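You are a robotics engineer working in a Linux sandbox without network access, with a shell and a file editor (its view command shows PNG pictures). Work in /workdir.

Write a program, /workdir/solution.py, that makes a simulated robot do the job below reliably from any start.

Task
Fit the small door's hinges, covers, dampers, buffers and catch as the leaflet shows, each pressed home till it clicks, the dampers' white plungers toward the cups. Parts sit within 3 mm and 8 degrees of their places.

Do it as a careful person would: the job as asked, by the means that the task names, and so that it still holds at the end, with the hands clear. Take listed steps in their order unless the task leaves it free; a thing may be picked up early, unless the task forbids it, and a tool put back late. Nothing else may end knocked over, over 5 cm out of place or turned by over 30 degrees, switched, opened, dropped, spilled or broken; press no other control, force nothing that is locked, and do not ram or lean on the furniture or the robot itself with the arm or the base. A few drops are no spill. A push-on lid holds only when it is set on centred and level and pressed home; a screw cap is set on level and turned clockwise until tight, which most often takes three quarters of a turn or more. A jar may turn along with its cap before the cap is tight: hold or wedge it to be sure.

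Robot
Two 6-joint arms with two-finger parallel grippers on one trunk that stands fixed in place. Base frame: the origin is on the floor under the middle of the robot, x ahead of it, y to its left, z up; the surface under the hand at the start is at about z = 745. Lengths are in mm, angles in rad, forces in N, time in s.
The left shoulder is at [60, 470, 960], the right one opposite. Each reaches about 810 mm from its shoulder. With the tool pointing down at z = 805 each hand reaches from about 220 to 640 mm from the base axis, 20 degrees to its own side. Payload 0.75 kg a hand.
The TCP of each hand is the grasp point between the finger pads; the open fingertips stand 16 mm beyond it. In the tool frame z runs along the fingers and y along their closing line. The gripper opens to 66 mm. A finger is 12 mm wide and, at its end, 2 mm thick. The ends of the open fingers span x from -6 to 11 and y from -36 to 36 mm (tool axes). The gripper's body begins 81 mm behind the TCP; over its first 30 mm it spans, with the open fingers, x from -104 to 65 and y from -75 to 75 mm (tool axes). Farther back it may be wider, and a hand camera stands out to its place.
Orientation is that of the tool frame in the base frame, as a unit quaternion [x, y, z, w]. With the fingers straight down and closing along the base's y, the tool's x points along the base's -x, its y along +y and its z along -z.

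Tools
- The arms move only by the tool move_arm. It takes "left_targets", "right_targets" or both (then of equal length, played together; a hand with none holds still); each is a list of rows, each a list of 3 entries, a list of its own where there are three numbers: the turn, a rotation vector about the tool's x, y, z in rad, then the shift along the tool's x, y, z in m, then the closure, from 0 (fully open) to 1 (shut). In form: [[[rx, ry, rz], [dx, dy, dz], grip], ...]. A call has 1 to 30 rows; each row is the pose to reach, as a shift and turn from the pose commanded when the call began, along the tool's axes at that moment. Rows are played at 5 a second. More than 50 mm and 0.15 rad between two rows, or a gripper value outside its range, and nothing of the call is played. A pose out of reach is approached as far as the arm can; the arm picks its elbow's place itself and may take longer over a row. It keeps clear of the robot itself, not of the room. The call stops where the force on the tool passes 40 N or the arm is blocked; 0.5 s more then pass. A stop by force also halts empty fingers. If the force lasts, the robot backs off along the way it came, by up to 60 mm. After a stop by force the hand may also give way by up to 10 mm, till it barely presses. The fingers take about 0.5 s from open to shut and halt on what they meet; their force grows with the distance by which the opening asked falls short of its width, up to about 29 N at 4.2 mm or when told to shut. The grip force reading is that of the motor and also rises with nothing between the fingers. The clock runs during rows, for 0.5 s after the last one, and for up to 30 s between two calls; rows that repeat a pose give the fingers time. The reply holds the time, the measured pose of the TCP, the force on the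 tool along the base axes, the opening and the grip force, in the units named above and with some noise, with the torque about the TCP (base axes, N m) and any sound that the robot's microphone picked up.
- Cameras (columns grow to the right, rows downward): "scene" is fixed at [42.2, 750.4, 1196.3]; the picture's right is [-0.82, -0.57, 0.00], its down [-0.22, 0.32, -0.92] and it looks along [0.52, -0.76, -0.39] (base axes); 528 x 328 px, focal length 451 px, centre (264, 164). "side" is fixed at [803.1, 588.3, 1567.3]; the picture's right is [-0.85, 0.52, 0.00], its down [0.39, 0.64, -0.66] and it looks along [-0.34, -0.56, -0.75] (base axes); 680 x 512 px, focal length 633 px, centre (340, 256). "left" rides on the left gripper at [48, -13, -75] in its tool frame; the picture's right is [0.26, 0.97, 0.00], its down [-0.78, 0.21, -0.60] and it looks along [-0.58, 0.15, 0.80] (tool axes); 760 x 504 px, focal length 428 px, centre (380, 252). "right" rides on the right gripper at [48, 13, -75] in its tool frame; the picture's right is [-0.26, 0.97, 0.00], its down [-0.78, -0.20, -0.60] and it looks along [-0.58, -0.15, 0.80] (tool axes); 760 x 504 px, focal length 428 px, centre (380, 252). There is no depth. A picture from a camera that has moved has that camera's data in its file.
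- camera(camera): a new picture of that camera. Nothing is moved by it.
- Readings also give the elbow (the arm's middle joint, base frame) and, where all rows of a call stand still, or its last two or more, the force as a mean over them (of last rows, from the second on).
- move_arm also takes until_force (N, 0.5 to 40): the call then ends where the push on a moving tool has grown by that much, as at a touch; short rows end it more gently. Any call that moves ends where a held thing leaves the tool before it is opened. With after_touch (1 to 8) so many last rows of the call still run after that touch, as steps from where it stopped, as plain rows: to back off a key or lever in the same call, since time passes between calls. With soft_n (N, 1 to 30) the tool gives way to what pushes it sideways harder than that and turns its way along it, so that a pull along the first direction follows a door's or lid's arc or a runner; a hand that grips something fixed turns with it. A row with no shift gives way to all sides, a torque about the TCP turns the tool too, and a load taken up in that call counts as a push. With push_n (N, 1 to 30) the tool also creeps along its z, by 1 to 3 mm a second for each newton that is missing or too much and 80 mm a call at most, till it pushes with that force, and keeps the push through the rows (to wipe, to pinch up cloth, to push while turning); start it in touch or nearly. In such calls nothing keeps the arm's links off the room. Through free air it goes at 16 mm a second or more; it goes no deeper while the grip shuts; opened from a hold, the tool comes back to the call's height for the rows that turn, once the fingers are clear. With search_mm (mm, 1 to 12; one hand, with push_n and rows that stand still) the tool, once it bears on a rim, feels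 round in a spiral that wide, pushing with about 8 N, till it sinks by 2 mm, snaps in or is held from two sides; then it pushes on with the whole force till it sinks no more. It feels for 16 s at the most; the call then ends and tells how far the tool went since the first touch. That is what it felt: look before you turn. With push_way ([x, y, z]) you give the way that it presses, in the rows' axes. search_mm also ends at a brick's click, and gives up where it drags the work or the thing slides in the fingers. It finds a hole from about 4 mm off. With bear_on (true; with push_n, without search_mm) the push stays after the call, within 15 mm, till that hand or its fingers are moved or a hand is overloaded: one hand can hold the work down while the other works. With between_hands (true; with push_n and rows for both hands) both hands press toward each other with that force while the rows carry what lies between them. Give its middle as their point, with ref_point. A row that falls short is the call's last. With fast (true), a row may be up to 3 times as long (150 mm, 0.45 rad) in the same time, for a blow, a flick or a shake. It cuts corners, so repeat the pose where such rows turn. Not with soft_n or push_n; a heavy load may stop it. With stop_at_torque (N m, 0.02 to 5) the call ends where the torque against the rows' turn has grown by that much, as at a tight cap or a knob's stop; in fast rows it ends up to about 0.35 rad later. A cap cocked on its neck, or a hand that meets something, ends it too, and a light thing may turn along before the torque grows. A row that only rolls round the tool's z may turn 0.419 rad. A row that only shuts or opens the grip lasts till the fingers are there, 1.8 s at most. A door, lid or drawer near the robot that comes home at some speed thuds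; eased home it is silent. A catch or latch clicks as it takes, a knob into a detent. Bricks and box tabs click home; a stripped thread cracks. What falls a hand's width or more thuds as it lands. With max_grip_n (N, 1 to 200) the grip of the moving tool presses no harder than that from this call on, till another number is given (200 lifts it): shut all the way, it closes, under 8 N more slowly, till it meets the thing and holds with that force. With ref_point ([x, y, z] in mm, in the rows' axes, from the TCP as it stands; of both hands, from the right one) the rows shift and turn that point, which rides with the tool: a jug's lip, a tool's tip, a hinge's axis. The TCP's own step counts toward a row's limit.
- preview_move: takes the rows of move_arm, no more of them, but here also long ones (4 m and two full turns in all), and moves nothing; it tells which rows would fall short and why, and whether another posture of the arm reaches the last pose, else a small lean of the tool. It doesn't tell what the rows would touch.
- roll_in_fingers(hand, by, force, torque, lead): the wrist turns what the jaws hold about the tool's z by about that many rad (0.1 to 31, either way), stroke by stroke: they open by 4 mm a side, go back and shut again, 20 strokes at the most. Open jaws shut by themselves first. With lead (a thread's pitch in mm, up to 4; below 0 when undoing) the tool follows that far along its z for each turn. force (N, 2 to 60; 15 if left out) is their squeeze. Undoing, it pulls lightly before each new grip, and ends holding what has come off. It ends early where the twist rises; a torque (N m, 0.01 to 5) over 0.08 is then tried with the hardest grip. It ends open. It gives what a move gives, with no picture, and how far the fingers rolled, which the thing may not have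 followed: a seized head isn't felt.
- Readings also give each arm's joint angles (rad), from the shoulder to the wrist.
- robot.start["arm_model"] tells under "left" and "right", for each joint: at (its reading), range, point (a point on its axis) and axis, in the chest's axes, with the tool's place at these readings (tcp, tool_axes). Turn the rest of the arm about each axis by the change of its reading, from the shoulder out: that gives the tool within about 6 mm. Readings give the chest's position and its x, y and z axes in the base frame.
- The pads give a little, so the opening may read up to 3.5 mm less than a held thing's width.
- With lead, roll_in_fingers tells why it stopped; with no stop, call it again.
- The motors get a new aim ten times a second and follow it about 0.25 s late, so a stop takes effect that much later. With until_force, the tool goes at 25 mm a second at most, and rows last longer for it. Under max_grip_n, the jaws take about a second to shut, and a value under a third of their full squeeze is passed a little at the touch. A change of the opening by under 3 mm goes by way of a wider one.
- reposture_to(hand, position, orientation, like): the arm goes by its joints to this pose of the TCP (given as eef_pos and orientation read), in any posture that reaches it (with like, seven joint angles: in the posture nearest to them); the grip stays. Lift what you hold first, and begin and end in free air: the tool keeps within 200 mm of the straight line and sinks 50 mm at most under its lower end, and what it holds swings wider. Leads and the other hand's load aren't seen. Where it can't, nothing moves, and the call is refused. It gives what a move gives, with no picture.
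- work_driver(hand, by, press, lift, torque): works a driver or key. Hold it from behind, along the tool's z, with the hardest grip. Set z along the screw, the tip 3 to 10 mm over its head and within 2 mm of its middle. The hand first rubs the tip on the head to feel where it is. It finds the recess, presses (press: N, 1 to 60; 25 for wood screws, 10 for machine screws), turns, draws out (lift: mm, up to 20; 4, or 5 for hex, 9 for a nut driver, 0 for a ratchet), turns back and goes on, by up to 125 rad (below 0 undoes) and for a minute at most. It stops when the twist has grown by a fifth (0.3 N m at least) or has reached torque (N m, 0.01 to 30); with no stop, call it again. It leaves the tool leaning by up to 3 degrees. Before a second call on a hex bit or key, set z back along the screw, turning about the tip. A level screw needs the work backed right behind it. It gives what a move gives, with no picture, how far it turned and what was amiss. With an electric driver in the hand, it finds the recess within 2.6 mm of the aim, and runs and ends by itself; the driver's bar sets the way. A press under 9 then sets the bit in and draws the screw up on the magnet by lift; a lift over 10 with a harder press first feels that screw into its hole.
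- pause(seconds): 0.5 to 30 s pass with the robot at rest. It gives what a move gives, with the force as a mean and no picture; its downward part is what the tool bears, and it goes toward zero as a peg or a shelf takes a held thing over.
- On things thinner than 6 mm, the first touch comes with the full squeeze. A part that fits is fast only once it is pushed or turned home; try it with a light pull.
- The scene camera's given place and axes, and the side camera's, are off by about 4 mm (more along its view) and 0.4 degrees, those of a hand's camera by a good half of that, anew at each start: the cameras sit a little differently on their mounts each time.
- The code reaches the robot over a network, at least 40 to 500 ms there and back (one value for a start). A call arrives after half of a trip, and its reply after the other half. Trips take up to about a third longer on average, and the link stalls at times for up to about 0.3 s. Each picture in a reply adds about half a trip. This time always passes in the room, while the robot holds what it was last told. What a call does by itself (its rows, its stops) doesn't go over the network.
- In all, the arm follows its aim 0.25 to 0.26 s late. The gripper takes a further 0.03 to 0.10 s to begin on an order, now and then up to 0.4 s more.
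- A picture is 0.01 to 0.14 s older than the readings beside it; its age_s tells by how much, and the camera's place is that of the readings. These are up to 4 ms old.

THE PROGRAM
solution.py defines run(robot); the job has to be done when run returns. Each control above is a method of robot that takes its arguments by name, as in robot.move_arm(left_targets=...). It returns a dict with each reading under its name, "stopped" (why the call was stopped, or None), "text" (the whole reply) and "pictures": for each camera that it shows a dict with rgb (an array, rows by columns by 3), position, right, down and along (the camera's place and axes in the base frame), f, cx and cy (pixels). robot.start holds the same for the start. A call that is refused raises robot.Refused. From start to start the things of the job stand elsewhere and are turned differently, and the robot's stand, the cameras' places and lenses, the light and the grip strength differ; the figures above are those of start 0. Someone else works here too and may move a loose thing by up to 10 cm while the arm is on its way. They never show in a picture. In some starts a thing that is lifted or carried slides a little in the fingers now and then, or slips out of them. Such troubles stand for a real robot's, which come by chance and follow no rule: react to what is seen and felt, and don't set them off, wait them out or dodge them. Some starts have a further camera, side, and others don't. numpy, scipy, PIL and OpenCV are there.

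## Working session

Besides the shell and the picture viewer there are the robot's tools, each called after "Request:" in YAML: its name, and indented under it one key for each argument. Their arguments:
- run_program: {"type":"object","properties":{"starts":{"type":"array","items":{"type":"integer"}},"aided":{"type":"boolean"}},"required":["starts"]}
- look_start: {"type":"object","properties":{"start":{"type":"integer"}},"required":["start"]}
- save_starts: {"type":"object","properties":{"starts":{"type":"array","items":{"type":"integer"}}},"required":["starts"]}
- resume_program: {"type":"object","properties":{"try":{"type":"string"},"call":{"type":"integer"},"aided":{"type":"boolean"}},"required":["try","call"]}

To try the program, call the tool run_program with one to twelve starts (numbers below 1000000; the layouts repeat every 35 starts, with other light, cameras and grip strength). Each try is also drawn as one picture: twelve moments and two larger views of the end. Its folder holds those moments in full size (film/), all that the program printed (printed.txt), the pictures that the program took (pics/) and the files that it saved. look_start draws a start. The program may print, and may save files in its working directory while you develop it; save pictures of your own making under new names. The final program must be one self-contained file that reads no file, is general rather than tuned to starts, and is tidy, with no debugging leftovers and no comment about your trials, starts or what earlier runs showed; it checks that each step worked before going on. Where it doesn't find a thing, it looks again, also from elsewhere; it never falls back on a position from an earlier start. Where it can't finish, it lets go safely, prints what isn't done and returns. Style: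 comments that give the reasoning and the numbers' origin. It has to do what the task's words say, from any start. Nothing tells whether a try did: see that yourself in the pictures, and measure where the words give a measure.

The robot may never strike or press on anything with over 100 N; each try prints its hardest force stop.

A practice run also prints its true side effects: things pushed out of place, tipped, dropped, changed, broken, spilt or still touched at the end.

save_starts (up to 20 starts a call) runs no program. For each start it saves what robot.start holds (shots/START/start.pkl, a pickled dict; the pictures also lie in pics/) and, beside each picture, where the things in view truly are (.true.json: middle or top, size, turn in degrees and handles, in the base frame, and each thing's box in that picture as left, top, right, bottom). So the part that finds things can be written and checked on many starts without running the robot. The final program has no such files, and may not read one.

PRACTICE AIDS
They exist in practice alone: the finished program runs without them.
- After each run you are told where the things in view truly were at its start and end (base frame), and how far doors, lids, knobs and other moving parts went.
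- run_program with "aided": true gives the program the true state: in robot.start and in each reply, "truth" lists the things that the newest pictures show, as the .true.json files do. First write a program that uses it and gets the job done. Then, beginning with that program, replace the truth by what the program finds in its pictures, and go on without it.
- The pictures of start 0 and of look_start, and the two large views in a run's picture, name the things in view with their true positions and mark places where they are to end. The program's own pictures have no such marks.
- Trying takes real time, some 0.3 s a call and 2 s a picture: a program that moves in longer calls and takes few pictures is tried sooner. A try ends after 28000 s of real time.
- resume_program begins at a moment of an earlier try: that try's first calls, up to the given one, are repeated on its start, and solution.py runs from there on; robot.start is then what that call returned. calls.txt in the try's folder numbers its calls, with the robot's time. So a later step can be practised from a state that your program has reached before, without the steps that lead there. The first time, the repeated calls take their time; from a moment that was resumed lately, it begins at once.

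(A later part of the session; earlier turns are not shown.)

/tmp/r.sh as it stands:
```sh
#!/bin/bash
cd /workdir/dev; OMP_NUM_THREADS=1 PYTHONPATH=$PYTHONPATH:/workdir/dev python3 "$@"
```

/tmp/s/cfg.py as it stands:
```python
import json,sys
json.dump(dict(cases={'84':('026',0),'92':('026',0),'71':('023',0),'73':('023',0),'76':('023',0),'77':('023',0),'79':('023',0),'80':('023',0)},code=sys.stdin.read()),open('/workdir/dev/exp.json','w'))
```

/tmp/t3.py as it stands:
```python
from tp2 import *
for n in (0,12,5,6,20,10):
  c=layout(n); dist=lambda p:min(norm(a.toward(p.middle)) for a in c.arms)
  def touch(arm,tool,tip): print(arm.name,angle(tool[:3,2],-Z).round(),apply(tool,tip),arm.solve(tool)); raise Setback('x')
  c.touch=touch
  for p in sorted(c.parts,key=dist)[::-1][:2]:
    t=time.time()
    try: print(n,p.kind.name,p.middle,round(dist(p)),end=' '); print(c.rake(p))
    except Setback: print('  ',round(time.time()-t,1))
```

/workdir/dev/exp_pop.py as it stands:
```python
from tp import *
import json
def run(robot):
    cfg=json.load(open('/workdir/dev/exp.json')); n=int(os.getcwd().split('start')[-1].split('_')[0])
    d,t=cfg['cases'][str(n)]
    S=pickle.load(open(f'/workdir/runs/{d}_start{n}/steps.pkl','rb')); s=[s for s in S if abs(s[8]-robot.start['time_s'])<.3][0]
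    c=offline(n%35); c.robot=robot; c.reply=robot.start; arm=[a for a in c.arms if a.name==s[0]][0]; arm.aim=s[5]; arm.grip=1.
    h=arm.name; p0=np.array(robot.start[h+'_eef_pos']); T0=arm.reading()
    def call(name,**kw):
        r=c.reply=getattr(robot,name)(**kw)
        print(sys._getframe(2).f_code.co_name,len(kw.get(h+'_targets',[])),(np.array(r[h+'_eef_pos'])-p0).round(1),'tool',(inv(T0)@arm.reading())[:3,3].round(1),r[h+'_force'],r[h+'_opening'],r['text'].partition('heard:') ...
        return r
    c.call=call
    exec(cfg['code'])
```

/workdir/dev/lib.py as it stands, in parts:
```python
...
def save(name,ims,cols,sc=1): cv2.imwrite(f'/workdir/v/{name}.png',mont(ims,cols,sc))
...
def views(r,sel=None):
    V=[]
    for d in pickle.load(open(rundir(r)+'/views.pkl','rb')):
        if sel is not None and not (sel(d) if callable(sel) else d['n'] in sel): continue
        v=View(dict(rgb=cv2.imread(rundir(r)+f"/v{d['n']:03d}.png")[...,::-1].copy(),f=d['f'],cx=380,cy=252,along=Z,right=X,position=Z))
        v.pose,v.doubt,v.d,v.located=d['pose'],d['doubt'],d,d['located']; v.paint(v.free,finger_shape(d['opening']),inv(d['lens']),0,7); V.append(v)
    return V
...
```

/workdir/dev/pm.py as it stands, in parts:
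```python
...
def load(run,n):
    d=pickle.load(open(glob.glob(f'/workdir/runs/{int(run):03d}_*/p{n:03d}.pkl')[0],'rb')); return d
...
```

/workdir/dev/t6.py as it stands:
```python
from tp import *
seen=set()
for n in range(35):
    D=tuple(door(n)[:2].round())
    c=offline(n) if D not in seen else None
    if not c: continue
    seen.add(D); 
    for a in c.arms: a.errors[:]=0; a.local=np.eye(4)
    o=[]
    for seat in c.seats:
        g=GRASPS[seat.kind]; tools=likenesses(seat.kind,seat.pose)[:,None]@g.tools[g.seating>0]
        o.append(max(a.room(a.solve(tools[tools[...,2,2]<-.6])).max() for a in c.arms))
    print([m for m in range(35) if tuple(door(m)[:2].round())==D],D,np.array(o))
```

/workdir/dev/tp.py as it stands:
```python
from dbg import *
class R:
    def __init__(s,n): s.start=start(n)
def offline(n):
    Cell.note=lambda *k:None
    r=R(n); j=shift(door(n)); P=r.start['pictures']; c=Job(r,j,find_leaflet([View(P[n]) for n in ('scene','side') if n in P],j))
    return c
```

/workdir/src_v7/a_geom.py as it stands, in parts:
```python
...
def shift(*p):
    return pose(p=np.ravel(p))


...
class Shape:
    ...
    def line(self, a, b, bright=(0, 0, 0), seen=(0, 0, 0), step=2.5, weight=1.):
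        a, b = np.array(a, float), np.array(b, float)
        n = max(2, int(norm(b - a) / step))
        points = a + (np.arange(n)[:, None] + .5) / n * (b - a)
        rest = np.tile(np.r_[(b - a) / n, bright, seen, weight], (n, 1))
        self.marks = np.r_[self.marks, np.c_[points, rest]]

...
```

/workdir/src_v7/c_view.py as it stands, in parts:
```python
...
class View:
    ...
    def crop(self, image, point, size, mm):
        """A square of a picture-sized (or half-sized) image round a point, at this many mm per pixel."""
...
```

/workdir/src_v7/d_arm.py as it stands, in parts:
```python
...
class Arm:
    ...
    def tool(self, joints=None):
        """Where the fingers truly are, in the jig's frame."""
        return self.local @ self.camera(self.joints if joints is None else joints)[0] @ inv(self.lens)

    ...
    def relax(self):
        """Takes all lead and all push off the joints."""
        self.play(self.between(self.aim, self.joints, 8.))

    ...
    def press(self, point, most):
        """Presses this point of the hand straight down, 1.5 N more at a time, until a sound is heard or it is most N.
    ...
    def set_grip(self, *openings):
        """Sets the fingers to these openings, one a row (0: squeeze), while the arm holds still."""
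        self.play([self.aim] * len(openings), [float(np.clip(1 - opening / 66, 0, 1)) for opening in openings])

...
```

Request:
resume_program:
  try: "023_start71"
  call: 548

```text
start 71: the program ran to its end; ended at 733 s after 3 calls; force stops 0; side effects: none; picture: runs/031_start71/film.png
truly, at the start (base frame, mm): press-in hinge middle [572.0, 416.0, 759.0], turned -163.0 degrees; press-in hinge middle [378.0, -253.0, 767.0], turned -161.0 degrees; cup cover middle [570.0, 225.0, 768.0], turned -90.0 degrees; cup cover middle [570.0, -265.0, 768.0], turned -90.0 degrees; hinge damper middle [369.0, 28.0, 767.0], turned -87.0 degrees; hinge damper middle [627.0, -295.0, 770.0], turned -33.0 degrees; door buffer middle [498.0, 327.0, 766.0], turned 148.0 degrees; door buffer middle [640.0, -353.0, 766.0], turned 151.0 degrees; magnet catch middle [444.0, -395.0, 754.0], turned 14.0 degrees; door jig board middle [520.0, -20.0, 763.0], turned -90.0 degrees; small cabinet door middle [553.0, -20.0, 766.0], turned -90.0 degrees
truly, at the end (base frame, mm): press-in hinge middle [450.0, 90.0, 785.0], turned -90.0 degrees; press-in hinge middle [450.0, -129.0, 785.0], turned -90.0 degrees; cup cover middle [493.0, 90.0, 780.0], turned -90.0 degrees; cup cover middle [493.0, -130.0, 780.0], turned -90.0 degrees; hinge damper middle [441.0, 90.0, 805.0], turned -90.0 degrees; hinge damper middle [441.0, -129.0, 805.0], turned -90.0 degrees; door buffer middle [626.0, 135.0, 777.0], turned 73.0 degrees; door buffer middle [626.0, -175.0, 777.0], turned 167.0 degrees; magnet catch middle [444.0, -395.0, 754.0], turned 14.0 degrees; small cabinet door middle [553.0, -20.0, 766.0], turned -90.0 degrees; door jig board middle [520.0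, -20.0, 763.0], turned -90.0 degrees; door leaflet middle [802.0, -81.0, 878.0], turned -91.0 degrees
play 2 [-0.3  0.   0. ] tool [-0.3 -0.  -0.1] [-1.3, -0.6, -0.3] 22.2  
play 3 [-3.1  3.5 -1.1] tool [-2.8 -3.9  0.1] [0.1, -0.3, -0.5] 22.2  
play 8 [-6.4  6.2 19.6] tool [  1.7  -7.1 -20.3] [1.1, 0.3, -0.4] 22.2
```

Request:
resume_program:
  try: "023_start77"
  call: 564

```text
start 77: the program ran to its end; ended at 850 s after 3 calls; force stops 0; side effects: none; picture: runs/032_start77/film.png
truly, at the start (base frame, mm): press-in hinge middle [363.0, -96.0, 759.0], turned 2.0 degrees; press-in hinge middle [378.0, -253.0, 767.0], turned -39.0 degrees; cup cover middle [570.0, 225.0, 768.0], turned -90.0 degrees; cup cover middle [570.0, -265.0, 768.0], turned -90.0 degrees; hinge damper middle [384.0, 35.0, 767.0], turned 84.0 degrees; hinge damper middle [440.0, -431.0, 755.0], turned 141.0 degrees; door buffer middle [514.0, 359.0, 754.0], turned 150.0 degrees; door buffer middle [527.0, -444.0, 754.0], turned 65.0 degrees; magnet catch middle [562.0, -359.0, 766.0], turned 14.0 degrees; door jig board middle [520.0, -20.0, 763.0], turned -90.0 degrees; small cabinet door middle [553.0, -20.0, 766.0], turned -90.0 degrees
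truly, at the end (base frame, mm): press-in hinge middle [451.0, 90.0, 785.0], turned -90.0 degrees; press-in hinge middle [450.0, -130.0, 785.0], turned -90.0 degrees; cup cover middle [494.0, 90.0, 780.0], turned -90.0 degrees; cup cover middle [493.0, -130.0, 780.0], turned -90.0 degrees; hinge damper middle [442.0, 90.0, 805.0], turned -90.0 degrees; hinge damper middle [441.0, -130.0, 805.0], turned -90.0 degrees; door buffer middle [627.0, 134.0, 777.0], turned 73.0 degrees; door buffer middle [527.0, -444.0, 754.0], turned 65.0 degrees; magnet catch middle [562.0, -359.0, 766.0], turned 14.0 degrees; small cabinet door middle [553.0, -20.0, 766.0], turned -90.0 degrees; door jig board middle [521.0, -20.0, 763.0], turned -90.0 degrees; door leaflet middle [794.0, 18.0, 878.0], turned -87.0 degrees
play 2 [-0.1 -0.2  0.3] tool [-0.2 -0.2 -0.3] [-3.6, 2.8, 3.4] 21.9  
play 3 [-0.3 -0.1  0.3] tool [ 0.  -0.2 -0.4] [-1.5, 1.2, 0.1] 22.2  
play 8 [-0.7  0.5 22.3] tool [ -8.6   1.5 -20.6] [2.6, -1.2, -1.8] 22.2
```

Request:
resume_program:
  try: "023_start76"
  call: 774

```text
start 76: the program ran to its end; ended at 1305 s after 3 calls; force stops 0; side effects: none; picture: runs/033_start76/film.png
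truly, at the start (base frame, mm): press-in hinge middle [408.0, 4.0, 770.0], turned 174.0 degrees; press-in hinge middle [694.0, -407.0, 761.0], turned 135.0 degrees; cup cover middle [570.0, 175.0, 768.0], turned -90.0 degrees; cup cover middle [570.0, -315.0, 768.0], turned -90.0 degrees; hinge damper middle [365.0, 178.0, 757.0], turned 176.0 degrees; hinge damper middle [505.0, -455.0, 756.0], turned 158.0 degrees; door buffer middle [387.0, 133.0, 766.0], turned 80.0 degrees; door buffer middle [443.0, -319.0, 766.0], turned -5.0 degrees; magnet catch middle [425.0, -263.0, 766.0], turned -177.0 degrees; door jig board middle [520.0, -70.0, 763.0], turned -90.0 degrees; small cabinet door middle [553.0, -70.0, 766.0], turned -90.0 degrees
truly, at the end (base frame, mm): press-in hinge middle [450.0, 40.0, 785.0], turned -90.0 degrees; press-in hinge middle [450.0, -180.0, 785.0], turned -91.0 degrees; cup cover middle [493.0, 40.0, 780.0], turned -90.0 degrees; cup cover middle [493.0, -180.0, 780.0], turned -90.0 degrees; hinge damper middle [441.0, -180.0, 805.0], turned -90.0 degrees; hinge damper middle [441.0, 40.0, 805.0], turned -90.0 degrees; door buffer middle [626.0, 85.0, 777.0], turned 164.0 degrees; door buffer middle [626.0, -225.0, 778.0], turned -164.0 degrees; magnet catch middle [425.0, -263.0, 766.0], turned -177.0 degrees; small cabinet door middle [553.0, -70.0, 766.0], turned -90.0 degrees; door jig board middle [520.0, -70.0, 763.0], turned -90.0 degrees; door leaflet middle [791.0, -88.0, 878.0], turned -93.0 degrees
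play 2 [-0.3 -0.2  0.5] tool [-0.1  0.2 -0.6] [-4.0, -1.6, 0.9] 22.2  pop 
play 3 [-0.6 -0.2  0.2] tool [-0.5  0.2 -0.4] [2.7, 1.5, 1.4] 22.3  
play 8 [-1.1  0.  22.1] tool [  5.2   0.2 -21.5] [0.9, 0.0, -0.4] 22.2
```

```bash
cd /workdir; python3 /tmp/s/cfg.py <<'E'
c.call('pause',seconds=1.5)
c.call('move_arm',**{h+'_targets':[[[0,0,0],[0,0,0],1.]]*3},max_grip_n=12)
print(c.reply[h+'_gripper_force'])
c.call('move_arm',**{h+'_targets':[[[0,0,0],[0,0,0],1.]]*3},max_grip_n=3)
print(c.reply[h+'_gripper_force'])
arm.set_grip(*(arm.opening + np.array([10, 10])))
arm.relax()
arm.line(shift(0, 0, 25) @ arm.tool(), 6)
E
```

```text
(no output)
```

Request:
resume_program:
  try: "023_start76"
  call: 774

```text
start 76: the program ran to its end; ended at 1311 s after 6 calls; force stops 0; side effects: none; picture: runs/034_start76/film.png
truly, at the start (base frame, mm): press-in hinge middle [408.0, 4.0, 770.0], turned 174.0 degrees; press-in hinge middle [694.0, -407.0, 761.0], turned 135.0 degrees; cup cover middle [570.0, 175.0, 768.0], turned -90.0 degrees; cup cover middle [570.0, -315.0, 768.0], turned -90.0 degrees; hinge damper middle [365.0, 178.0, 757.0], turned 176.0 degrees; hinge damper middle [505.0, -455.0, 756.0], turned 158.0 degrees; door buffer middle [387.0, 133.0, 766.0], turned 80.0 degrees; door buffer middle [443.0, -319.0, 766.0], turned -5.0 degrees; magnet catch middle [425.0, -263.0, 766.0], turned -177.0 degrees; door jig board middle [520.0, -70.0, 763.0], turned -90.0 degrees; small cabinet door middle [553.0, -70.0, 766.0], turned -90.0 degrees
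truly, at the end (base frame, mm): press-in hinge middle [450.0, 40.0, 785.0], turned -90.0 degrees; press-in hinge middle [450.0, -180.0, 785.0], turned -91.0 degrees; cup cover middle [493.0, 40.0, 780.0], turned -90.0 degrees; cup cover middle [493.0, -180.0, 780.0], turned -90.0 degrees; hinge damper middle [441.0, -180.0, 805.0], turned -90.0 degrees; hinge damper middle [441.0, 40.0, 805.0], turned -90.0 degrees; door buffer middle [626.0, 85.0, 777.0], turned 164.0 degrees; door buffer middle [626.0, -225.0, 777.0], turned -164.0 degrees; magnet catch middle [425.0, -263.0, 766.0], turned -177.0 degrees; small cabinet door middle [553.0, -70.0, 766.0], turned -90.0 degrees; door jig board middle [520.0, -70.0, 763.0], turned -90.0 degrees; door leaflet middle [791.0, -88.0, 878.0], turned -93.0 degrees
run 0 [0. 0. 0.] tool [0. 0. 0.] [1.1, 0.3, 11.2] 12.2  pop 
run 3 [-0.1  0.   0.1] tool [-0.1  0.  -0.1] [-2.6, -1.0, 6.5] 12.4  
14.2
run 3 [-0.2  0.1  0.1] tool [-0.2 -0.1 -0.2] [-2.3, -1.6, 6.4] 12.9  snap 
4.8
play 2 [-0.5 -0.4  0.5] tool [-0.3  0.4 -0.6] [-3.6, -1.3, -0.8] 22.9  
play 3 [-0.8 -0.1  0.1] tool [-0.7  0.1 -0.3] [0.2, -0.7, 2.6] 23.1  
play 8 [-2.6 -1.4 20.7] tool [  3.4   1.6 -20.6] [4.4, 3.9, -0.7] 22.9
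```

```bash
cd /workdir
sed -n '356,$p' runs/026_start84/log.txt | grep -v "  look\|low \|slid?" | cut -c1-260 | head -75
```

```text
 * survey [('damper', [-160.0, -387.0, -19.0]), ('hinge', [-103.0, 110.0, 7.0]), ('hinge', [-103.0, -110.0, 8.0]), ('cover', [-61.0, -110.0, 5.0]), ('cover', [-60.0, 110.0, 4.0]), ('catch', [-83.0, -481.0, -22.0]), ('buffer', [72.0, -350.0, -10.0]), ('buffer',
 * poke left 18.0 [ 8.6  0.  15. ] [-62.5  110.51   6.98]
     prs 1.5 sank 0.80 F [ 0.5 -0.1  3.6] at [-56.81 108.57  10.36] 0.0
     prs 2.0 sank 0.30 F [ 2.  -1.2  5. ] at [-56.9  108.68  10.06] 0.0
     prs 3.5 sank 0.16 F [-0.2  0.8  7.3] at [-56.88 108.73   9.91] 0.0
     prs 5.0 sank 0.10 F [0.1 0.7 9.4] at [-56.88 108.63   9.81] 0.0
     prs 6.5 sank 0.27 F [ 0.1  0.7 15.8] at [-56.46 108.7    9.54] 0.0
     prs 8.0 sank 0.00 F [-1.9  2.3 17. ] at [-56.46 108.7    9.63] 0.0
     prs 9.5 sank 0.03 F [-0.9  2.1 17.8] at [-56.42 108.63   9.62] 0.0
     prs 11.0 sank 0.00 F [-1.6  2.  16.8] at [-56.49 108.73   9.61] 0.0
     prs 12.5 sank 0.18 F [-0.5  0.9 24.5] at [-56.36 108.5    9.43] 0.0
 * poked set() [ 1.47 -0.87  1.08] [-0.49, 0.93, 24.48]
 * not seated? 0.39 [-0.37 -0.2  -0.28] deg [-2.2 -0.9  0.9]
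 * located hinge 0.4 [58. 99. 50.] [ 3.1 13.3] [-70.25 112.04   3.8 ] deg [  5.  -11.8   1. ]
 * RESULT hinge False set() [0.38 0.49 0.31] [2.25 2.04 3.6 ] deg [  5.  -11.8   1. ]
== left hinge 3 calls 352 cpu 77
 * room [0.43 0.2 ]
 * located damper 0.64 [ 0. 17.  0.] [ 1.6 10.3] [-103.31  129.9   -29.81] deg [ 22.4 -15.8 -87.7]
setback: no way to take the damper
== left hinge 4 calls 356 cpu 79
 * room [0.43 0.2 ]
 * located damper 0.22 [0. 1. 0.] [1.5 3.2] [-102.45  129.7   -31.13] deg [ 19.  -14.8 -87.6]
setback: the damper is not where it was
== left hinge 5 calls 360 cpu 80
 * survey [('damper', [-160.0, -387.0, -19.0]), ('hinge', [-101.0, 111.0, 5.0]), ('hinge', [-103.0, -110.0, 8.0]), ('cover', [-61.0, -110.0, 5.0]), ('cover', [-60.0, 110.0, 4.0]), ('catch', [-83.0, -481.0, -22.0]), ('buffer', [72.0, -350.0, -10.0]), ('buffer',
 * room [0.43 0.2 ]
 * located hinge 0.37 [ 85. 100.  55.] [0.3 0.5] [-70.16 112.07   3.73] deg [  5.5 -12.    1.1]
setback: the hinge is not where it was
== left hinge 6 calls 382 cpu 92
 * survey [('damper', [-160.0, -387.0, -19.0]), ('hinge', [-103.0, -110.0, 8.0]), ('cover', [-61.0, -110.0, 5.0]), ('cover', [-60.0, 110.0, 4.0]), ('catch', [-83.0, -481.0, -22.0]), ('buffer', [72.0, -350.0, -10.0]), ('buffer', [-112.0, 214.0, -10.0]), ('dampe
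 * room [0.43 0.2 ]
 * located hinge 0.32 [14. 47. 50.] [ 35.  169.5] [ 17.96  18.   -20.78] deg [ 5.3 49.8  9.4]
setback: the hinge is not where it was
== left hinge 7 calls 403 cpu 112
 * survey [('damper', [-160.0, -387.0, -19.0]), ('hinge', [-103.0, -110.0, 8.0]), ('cover', [-61.0, -110.0, 5.0]), ('cover', [-60.0, 110.0, 4.0]), ('catch', [-83.0, -481.0, -22.0]), ('buffer', [72.0, -350.0, -10.0]), ('buffer', [-112.0, 214.0, -10.0]), ('dampe
 * room [0.43 0.2 ]
 * located hinge 0.39 [42. 11. 34.] [ 26.6 135.2] [19.47 32.87 -7.38] deg [-67.5 -67.6  70. ]
setback: the hinge is not where it was
== left hinge 8 calls 424 cpu 132
 * survey [('damper', [-160.0, -387.0, -19.0]), ('hinge', [-103.0, -110.0, 8.0]), ('cover', [-61.0, -110.0, 5.0]), ('cover', [-60.0, 110.0, 4.0]), ('catch', [-83.0, -481.0, -22.0]), ('buffer', [72.0, -350.0, -10.0]), ('buffer', [-112.0, 214.0, -10.0]), ('dampe
 * room [0.43 0.2 ]
 * located hinge 0.33 [ 8. 27. 22.] [3.8 5.1] [ 13.73  -0.23 -13.26] deg [ -50.1   34.7 -105.8]
setback: the hinge is not where it was
== left hinge 9 calls 444 cpu 153
 * survey [('damper', [-160.0, -387.0, -19.0]), ('hinge', [-103.0, -110.0, 8.0]), ('cover', [-61.0, -110.0, 5.0]), ('cover', [-60.0, 110.0, 4.0]), ('catch', [-83.0, -481.0, -22.0]), ('buffer', [72.0, -350.0, -10.0]), ('buffer', [-112.0, 214.0, -10.0]), ('dampe
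 * room [0.43 0.2 ]
 * located hinge 0.59 [39. 49. 12.] [ 33.  147.1] [ 14.52  13.94 -17.85] deg [45.6 45.4 80. ]
setback: no way to take the hinge
== left hinge 10 calls 465 cpu 176
 * room [0.43 0.2 ]
 * located hinge 0.4 [ 5. 38.  4.] [0.4 0.8] [ 14.33  13.89 -18.17] deg [45.  45.5 79.5]
setback: no way to take the hinge
== left hinge 11 calls 470 cpu 177
 * room [0.43 0.2 ]
 * located hinge 0.44 [ 6. 42.  8.] [1.1 0.7] [ 13.79  13.87 -17.72] deg [44.9 45.7 78.8]
setback: no way to take the hinge
== left hinge 12 calls 475 cpu 179
 * room [0.43 0.2 ]
 * located hinge 0.44 [10. 41.  7.] [0.4 0.3] [ 13.29  13.74 -17.71] deg [44.7 46.  78.8]
setback: no way to take the hinge
== left hinge 13 calls 480 cpu 181
 * room [0.43 0.2 ]
 * located hinge 0.42 [ 8. 42.  7.] [0.1 0.5] [ 13.15  13.79 -17.5 ] deg [45.1 46.3 79.1]
setback: no way to take the hinge
== left hinge 14 calls 485 cpu 183
 * room [0.43 0.2 ]
 * located hinge 0.44 [ 8. 37.  9.] [0.6 0.7] [ 13.33  13.92 -17.75] deg [45.2 45.9 79.7]
setback: no way to take the hinge
== left hinge 15 calls 490 cpu 185
 * room [0.43 0.2 ]
 * located hinge 0.43 [ 8. 39.  7.] [0.2 0.4] [ 13.25  14.01 -17.41] deg [45.3 45.7 80. ]
setback: no way to take the hinge
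== left hinge 16 calls 495 cpu 186
 * room [0.43 0.2 ]
 * located hinge 0.4 [ 7. 36.  7.] [0.2 0.3] [ 13.32  14.23 -17.43] deg [45.3 45.7 79.7]
```

```bash
cd /workdir; cat /tmp/t6.py; sed -n '356,375p' runs/026_start84/log.txt | grep look | cut -c1-60; grep -n "def views" -A16 dev/lib.py
```

```text
from tp import *
def cr(v,p,mm=.3,n=400): return np.clip(v.crop(v.rgb.astype('f4'),np.array(p,float),n,mm)[0],0,255).astype('u1')[...,::-1]
ims=[cr(v,[-100,110,15]) for v in views((26,84),[56,58,59,61])]+[cr(v,[-55,-250,-12]) for v in views((26,88),[96,97,98])]+[cr(v,[28,-254,-12],.2) for v in views((26,105),[100])]
save('a',ims,4)
  look 76 left hinge 2 left 126 0.87 res [-0.03 -0.08 -0.04]
23:def views(r,sel=None):
24-    V=[]
25-    for d in pickle.load(open(rundir(r)+'/views.pkl','rb')):
26-        if sel is not None and not (sel(d) if callable(sel) else d['n'] in sel): continue
27-        v=View(dict(rgb=cv2.imread(rundir(r)+f"/v{d['n']:03d}.png")[...,::-1].copy(),f=d['f'],cx=380,cy=252,along=Z,right=X,position=Z))
28-        v.pose,v.doubt,v.d,v.located=d['pose'],d['doubt'],d,d['located']; v.paint(v.free,finger_shape(d['opening']),inv(d['lens']),0,7); V.append(v)
29-    return V
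30-def overlay(v):
31-    im=draw(v,[(JIG,inv(v.pose))]); im[v.free==0]//=2; im[v.free==0,1]+=60; cv2.putText(im,f"{v.d['n']} {v.d['label']}",(4,22),0,.8,(0,0,255),2); return im
32-RUNS=[(8,s) for s in(1,2,3,4,6,9,11,17,20,23,25,28)]+[(7,5)]
33-def crop(v,p,r,size=160,items=(),blockers=()):
34-    Q=apply(inv(v.pose),np.array(p,float)); c=v.pixels(Q); sc=size/2/(r*v.focal/Q[2]); M=np.array([[sc,0,size/2-sc*c[0]],[0,sc,size/2-sc*c[1]]])
35-    im=cv2.warpAffine(v.rgb[...,::-1],M,(size,size),flags=cv2.INTER_CUBIC)
36-    for sh,T in items:
37-        for q in v.samples(sh,T,blockers)[1]: cv2.circle(im,tuple(int(a*16) for a in M@np.r_[q,1]),10,(0,0,255),-1,cv2.LINE_AA,4)
38-    return im
39-def closeups(kind):
```

```bash
cd /workdir; cat > /tmp/s/t7.py <<'E'
from tp import *
def cr(v,p,mm=.3,n=400): return np.clip(v.crop(v.rgb.astype('f4'),np.array(p,float),n,mm)[0],0,255).astype('u1')[...,::-1]
ims=[cr(v,[-95,110,15]) for v in views((26,84),[59,60,61,77,78,79])]
save('a',ims,3)
E
/tmp/r.sh /tmp/s/t7.py; sed -n '376,382p' runs/026_start84/log.txt | cut -c1-80
```

```text
     prs 12.5 sank 0.18 F [-0.5  0.9 24.5] at [-56.36 108.5    9.43] 0.0
 * poked set() [ 1.47 -0.87  1.08] [-0.49, 0.93, 24.48]
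  look 77 left hinge 2 left 219 0.79 res [ 0.02 -0.   -0.06] [-0.27 -0.13 -0.05]
  look 78 left hinge 2 left 308 0.88 res [-0.01  0.03  0.05] [0.13 0.28 0.46]
  look 79 left hinge 2 left 171 0.85 res [0.04 0.01 0.01] [ 0.12 -0.14 -0.07]
 * not seated? 0.39 [-0.37 -0.2  -0.28] deg [-2.2 -0.9  0.9]
 * located hinge 0.4 [58. 99. 50.] [ 3.1 13.3] [-70.25 112.04   3.8 ] deg [  5. 
```

View /workdir/v/a.png

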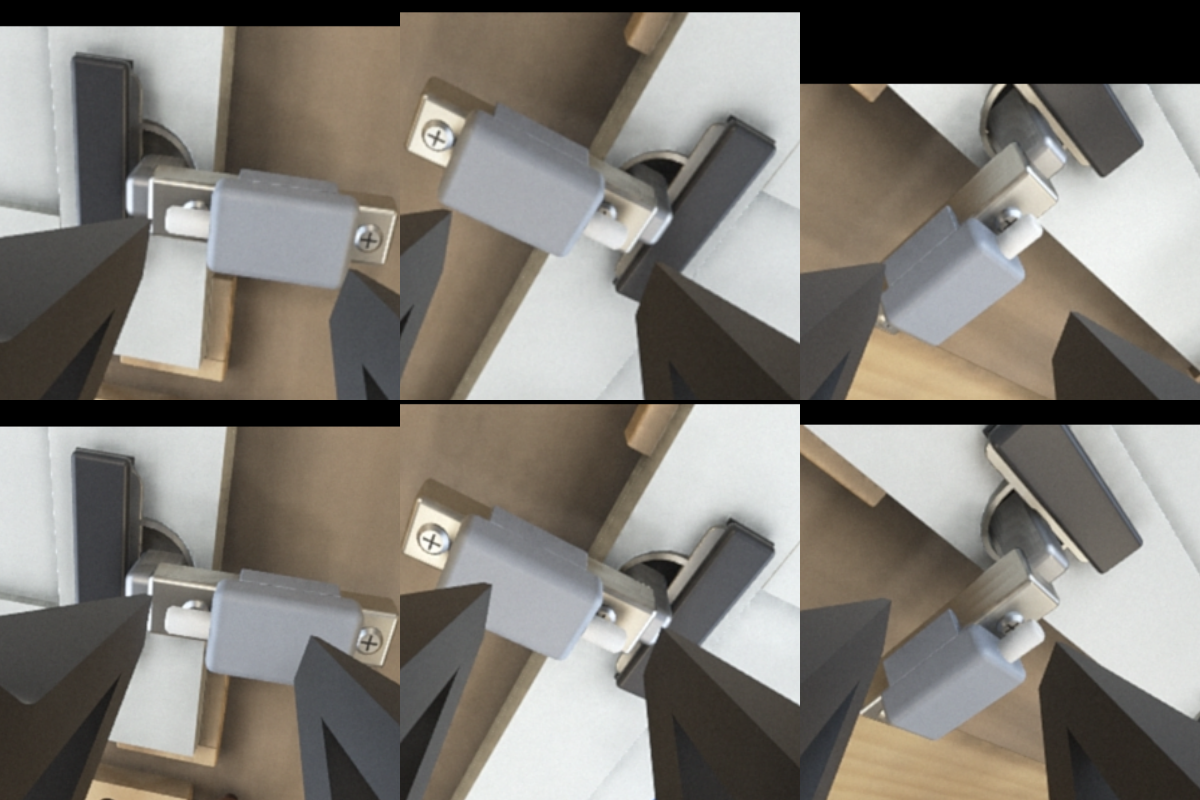

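```bash
cd /workdir; cat > /tmp/s/t8.py <<'E'
from tp import *
d='/workdir/runs/026_start84'
S=pickle.load(open(d+'/steps.pkl','rb')); C=[l.split() for l in open(d+'/calls.txt') if l[0].isdigit()]
for s in S:
    if s[1]=='left hinge 2' and s[7][2]>9: print(s[7],s[8],[c for c in C if abs(float(c[1])-s[8])<.06])
E
/tmp/r.sh /tmp/s/t8.py; python3 /tmp/s/cfg.py <<'E'
c.heard=set(); c.note=lambda *k:None
arm.press(np.array([8.6,0,15]),42)
arm.relax()
arm.line(shift(0, 0, 45) @ arm.tool(), 6)
E
```

```text
[0.08 0.73 9.39] 641.2 [['414', '641.2', 's', 'move_arm']]
[ 0.12  0.74 15.83] 642.5 [['415', '642.5', 's', 'move_arm']]
[-1.91  2.32 16.98] 643.8 [['416', '643.8', 's', 'move_arm']]
[-0.88  2.08 17.82] 645.1 [['417', '645.1', 's', 'move_arm']]
[-1.56  1.99 16.85] 646.4 [['418', '646.4', 's', 'move_arm']]
[-0.49  0.93 24.48] 647.6 [['419', '647.6', 's', 'move_arm']]
```

```bash
cd /workdir; sed -i 's/arm.grip=1\./arm.grip=1.; Cell.note=lambda *k:None/' dev/exp_pop.py; sed -i "s/        r=c.reply=getattr(robot,name)(\*\*kw)/        r=c.reply=getattr(robot,name)(**kw); c.heard|={x for x in('snap',) if x in r['text'].partition('heard:')[2]}/" dev/exp_pop.py; grep -n "c.reply=getattr" dev/exp_pop.py
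```

```text
10:        r=c.reply=getattr(robot,name)(**kw); c.heard|={x for x in('snap',) if x in r['text'].partition('heard:')[2]}
```

Request:
resume_program:
  try: "026_start84"
  call: 419

```text
start 84: the program crashed; ended at 662 s after 10 calls; force stops 1, the hardest at 41 N; side effects: door cover0 is still touched; picture: runs/035_start84/film.png
truly, at the start (base frame, mm): press-in hinge middle [396.0, 71.0, 770.0], turned -168.0 degrees; press-in hinge middle [520.0, -445.0, 759.0], turned -95.0 degrees; cup cover middle [570.0, 175.0, 768.0], turned -90.0 degrees; cup cover middle [570.0, -315.0, 768.0], turned -90.0 degrees; hinge damper middle [409.0, 330.0, 755.0], turned -34.0 degrees; hinge damper middle [393.0, -457.0, 757.0], turned -121.0 degrees; door buffer middle [441.0, 144.0, 766.0], turned 28.0 degrees; door buffer middle [625.0, -420.0, 766.0], turned 149.0 degrees; magnet catch middle [422.0, -183.0, 766.0], turned -34.0 degrees; door jig board middle [520.0, -70.0, 763.0], turned -90.0 degrees; small cabinet door middle [553.0, -70.0, 766.0], turned -90.0 degrees
truly, at the end (base frame, mm): press-in hinge middle [448.0, 41.0, 782.0], turned -90.0 degrees; press-in hinge middle [449.0, -179.0, 785.0], turned -90.0 degrees; cup cover middle [491.0, 40.0, 781.0], turned -91.0 degrees; cup cover middle [492.0, -179.0, 780.0], turned -90.0 degrees; hinge damper middle [437.0, 41.0, 801.0], turned -91.0 degrees; hinge damper middle [393.0, -457.0, 757.0], turned -121.0 degrees; door buffer middle [441.0, 144.0, 766.0], turned 28.0 degrees; door buffer middle [624.0, -420.0, 766.0], turned 149.0 degrees; magnet catch middle [470.0, -551.0, 754.0], turned 121.0 degrees; door jig board middle [520.0, -70.0, 763.0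], turned -90.0 degrees; small cabinet door middle [552.0, -69.0, 766.0], turned -90.0 degrees; door leaflet middle [795.0, -61.0, 878.0], turned -88.0 degrees
play 3 [0.  0.  0.1] tool [-0.  -0.  -0.1] [-3.0, 3.2, 23.1] 0.0  
play 3 [0.  0.  0.1] tool [-0.  -0.  -0.1] [0.3, 1.0, 24.9] 0.0  
play 3 [0.  0.  0.2] tool [-0.1 -0.  -0.2] [-1.7, 2.5, 22.2] 0.0  
play 3 [ 0.1 -0.1  0. ] tool [-0.1 -0.1  0. ] [-0.7, 0.7, 30.0] 0.0  
play 3 [ 0.1 -0.1  0. ] tool [-0.1 -0.1  0. ] [-2.2, 2.7, 30.6] 0.0  
play 3 [ 0.2 -0.2  0. ] tool [-0.2 -0.1  0.1] [-1.1, 1.2, 34.7] 0.0  
play 3 [ 0.2 -0.2 -0.1] tool [-0.2 -0.1  0.2] [-0.1, 2.4, 37.9] 0.0  
play 3 [ 0.2 -0.2 -0.1] tool [-0.2 -0.1  0.2] [-1.3, 1.8, 37.9] 0.0  
play 3 [ 0.2 -0.2 -0.1] tool [-0.2 -0.1  0.2] [-0.9, 0.4, 39.6] 0.0  
play 3 [-0.4 -1.9  1.9] tool [-0.8 -2.1 -1.5] [0.8, -0.1, 0.9] 0.0  stopped in row 3 (left hand): the force on the tool passed its limit at 41 N (the readings are from after the stop); the commanded pose is now the measured one
Traceback (most recent call last):
  File "/workdir/dev/exp_pop.py", line 14, in run
    exec(cfg['code'])
    ~~~~^^^^^^^^^^^^^
  File "<string>", line 2, in <module>
  File "SOL", line 912, in press
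    self.play(self.between(self.aim, aim, 5.) + [aim] * 2)
    ~~~~~~~~~^^^^^^^^^^^^^^^^^^^^^^^^^^^^^^^^^^^^^^^^^^^^^
  File "/workdir/dev/dbg.py", line 49, in play
    q0,a0=a.joints,a.aim; r=_play(a,aims,*k); LOG['S'].append((a.name,LOG['label'],len(aims),q0,a0,a.aim,a.joints,np.array(a.force),a.cell.reply['time_s'])); return r
                            ~~~~~^^^^^^^^^^^
  File "SOL", line 808, in play
    raise Setback(reply['stopped'] or 'the arm fell short')
lib.Setback: stopped in row 3 (left hand): the force on the tool passed its limit at 41 N (the readings are from after the stop); the commanded pose is now the measured one
```

```bash
cd /workdir; cat > /tmp/s/t9.py <<'E'
import glob,re,numpy as np
D={}
for f in glob.glob('/workdir/runs/02[356]_*/log.txt'):
    for l in open(f):
        m=re.match(r' \* located (\w+) ([\d.]+) \[([^\]]*)\]',l)
        if m: D.setdefault(m[1],[]).append((sum(map(float,m[3].split())),float(m[2]),f[-16:-8]))
for k,v in D.items():
    v.sort(); g=[x for x in v if 'start84' not in x[2] and 'start88' not in x[2]]
    print(k,len(v),'good:',[(int(a),b,c[-3:]) for a,b,c in g[:5]],'median',g[len(g)//2][0],'min share',sorted(x[1] for x in g)[:4],'| 84/88:',[(int(a),b) for a,b,c in v if 'start84' in c or 'start88' in c][:40:5])
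E
python3 /tmp/s/t9.py; grep -n "plain" src/b_models.py; grep -n "def settle" -A22 src/c_view.py; cat dev/t3.py | head -40; grep "survey" runs/026_start88/log.txt | cut -c1-420 | head -3; grep -c "survey" runs/026_start88/log.txt
```

```text
damper 107 good: [(60, 0.18, 't91'), (61, 0.2, 't75'), (92, 0.26, 'rt5'), (117, 0.33, 't94'), (181, 0.75, 't92')] median 260.0 min share [0.18, 0.2, 0.26, 0.33] | 84/88: [(1, 0.22), (245, 0.85)]
hinge 86 good: [(145, 0.21, 't85'), (386, 0.61, 't91'), (389, 0.66, 't35'), (392, 0.56, 't89'), (392, 0.67, 't35')] median 549.0 min share [0.21, 0.56, 0.61, 0.61] | 84/88: [(40, 0.72), (56, 0.44), (66, 0.37), (87, 0.39), (490, 0.7)]
cover 72 good: [(235, 0.73, 't81'), (240, 0.73, 't79'), (241, 0.7, 't47'), (242, 0.72, 't91'), (246, 0.7, 't91')] median 273.0 min share [0.7, 0.7, 0.7, 0.72] | 84/88: [(235, 0.78)]
buffer 80 good: [(6, 0.07, '105'), (68, 0.55, 'rt0'), (71, 0.74, 't91'), (74, 0.87, 't89'), (75, 0.81, '105')] median 90.0 min share [0.07, 0.55, 0.74, 0.8] | 84/88: [(83, 0.85)]
catch 52 good: [(27, 0.28, 't93'), (159, 0.83, 't79'), (173, 0.89, 't83'), (200, 0.87, 't87'), (201, 0.83, 't91')] median 213.0 min share [0.28, 0.83, 0.83, 0.85] | 84/88: [(16, 0.61), (17, 0.62), (17, 0.63), (18, 0.61), (18, 0.62)]
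103:    plain is the share of its outline that pictures show at the least (the hinge mirrors its surroundings);
107:    def __init__(self, name, solids, rings, rests, depth, tint, plain=.7, axial=False):
108:        self.name, self.depth, self.plain, self.axial = name, depth, plain, axial
170:    def settle(self, shape, first, expected, doubt, reaches):
171-        """Fits the camera's pose to a shape, from a first guess and with a prior.
172-
173-        Gives the weight of the edges that matched, their share of all, the pose,
174-        and the information that the picture alone holds about it.
175-        """
176-        prior, camera = np.linalg.inv(doubt), first
177-        for reach in reaches:
178-            rows, offset, weight, total = self.measure(shape, inv(camera), reach)
179-            error, step = untwist(inv(camera) @ expected), np.zeros(6)
180-            for scale in (1, .6, .4):
181-                weighted = rows.T * (.5 * weight * robust(offset - rows @ step, max(scale * reach, .9)))
182-                step = np.linalg.solve(weighted @ rows + prior, weighted @ offset - prior @ error)
183-            camera = camera @ inv(twist(step))
184-        matched = weight @ np.exp(-.5 * ((offset - rows @ step) / .8) ** 2)
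185-        return matched, matched / max(total, 1), camera, weighted @ rows
186-
187-    def locate(self, doubt):
188-        """Fits the camera to the jig. While its pose is in much doubt, many turns of it are tried."""
189-        blur = np.sqrt(doubt.diagonal()[:3].max() + doubt.diagonal()[3:].max() / 250 ** 2)
190-        guesses, reaches = [self.pose], (6, 4, 2, 2)
191-        seen, _, normal, _, weight = self.samples(JIG, inv(self.pose))
192-        if blur * self.focal > 3 and len(seen) > 20:
from dbg import *
SETS=[(20,s) for s in (0,2,3,4,5,6,7,8,12,19,28,34)]+[(8,s) for s in(1,2,3,4,6,9,11,17,20,23,25,28)]+[(18,29),(18,7),(18,19)]
def setup(r):
    s=r[1]; V=views(r,lambda d:d['label']=='survey'); P=start(s)['pictures']; J=shift(door(s)); L=find_leaflet(P,J)
    TR=[(KINDS[t['name']],np.array(t['centre'])-door(s)) for t in truth(s) if t['name'] in KINDS]
    return V,J,L,TR
if __name__=='__main__':
  for r in SETS[int(sys.argv[1]):int(sys.argv[2])]:
    V,J,L,TR=setup(r); S=Survey(V,Relief(J,L,[]),L); t=time.time(); out=[]; txt=''
    for kind,n in ((DAMPER,2),(HINGE,2),(COVER,2),(CATCH,1),(BUFFER,2)):
        F=S.find(kind,n); txt+=' '+kind.name[:3]
        for T in F:
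            d=min([norm(p-apply(T,kind.middle)) for k,p in TR if k is kind]); txt+=' %.0f'%d; out.append((kind.name,T,d))
        txt+=' MISSING'*(n-len(F))
    print(r,len(V),round(time.time()-t),txt,flush=True); pickle.dump(out,open(f'/workdir/dev/poses_{r[0]}_{r[1]}.pkl','wb'))
 * survey [('damper', [92.0, -348.0, -9.0]), ('damper', [81.0, 330.0, -8.0]), ('hinge', [-195.0, -208.0, -17.0]), ('hinge', [-204.0, 139.0, -16.0]), ('cover', [16.0, 245.0, -8.0]), ('cover', [17.0, -245.0, -8.0]), ('catch', [-51.0, -251.0, -16.0]), ('buffer', [40.0, 407.0, -23.0]), ('buffer', [-67.0, -302.0, -10.0])]
1
```

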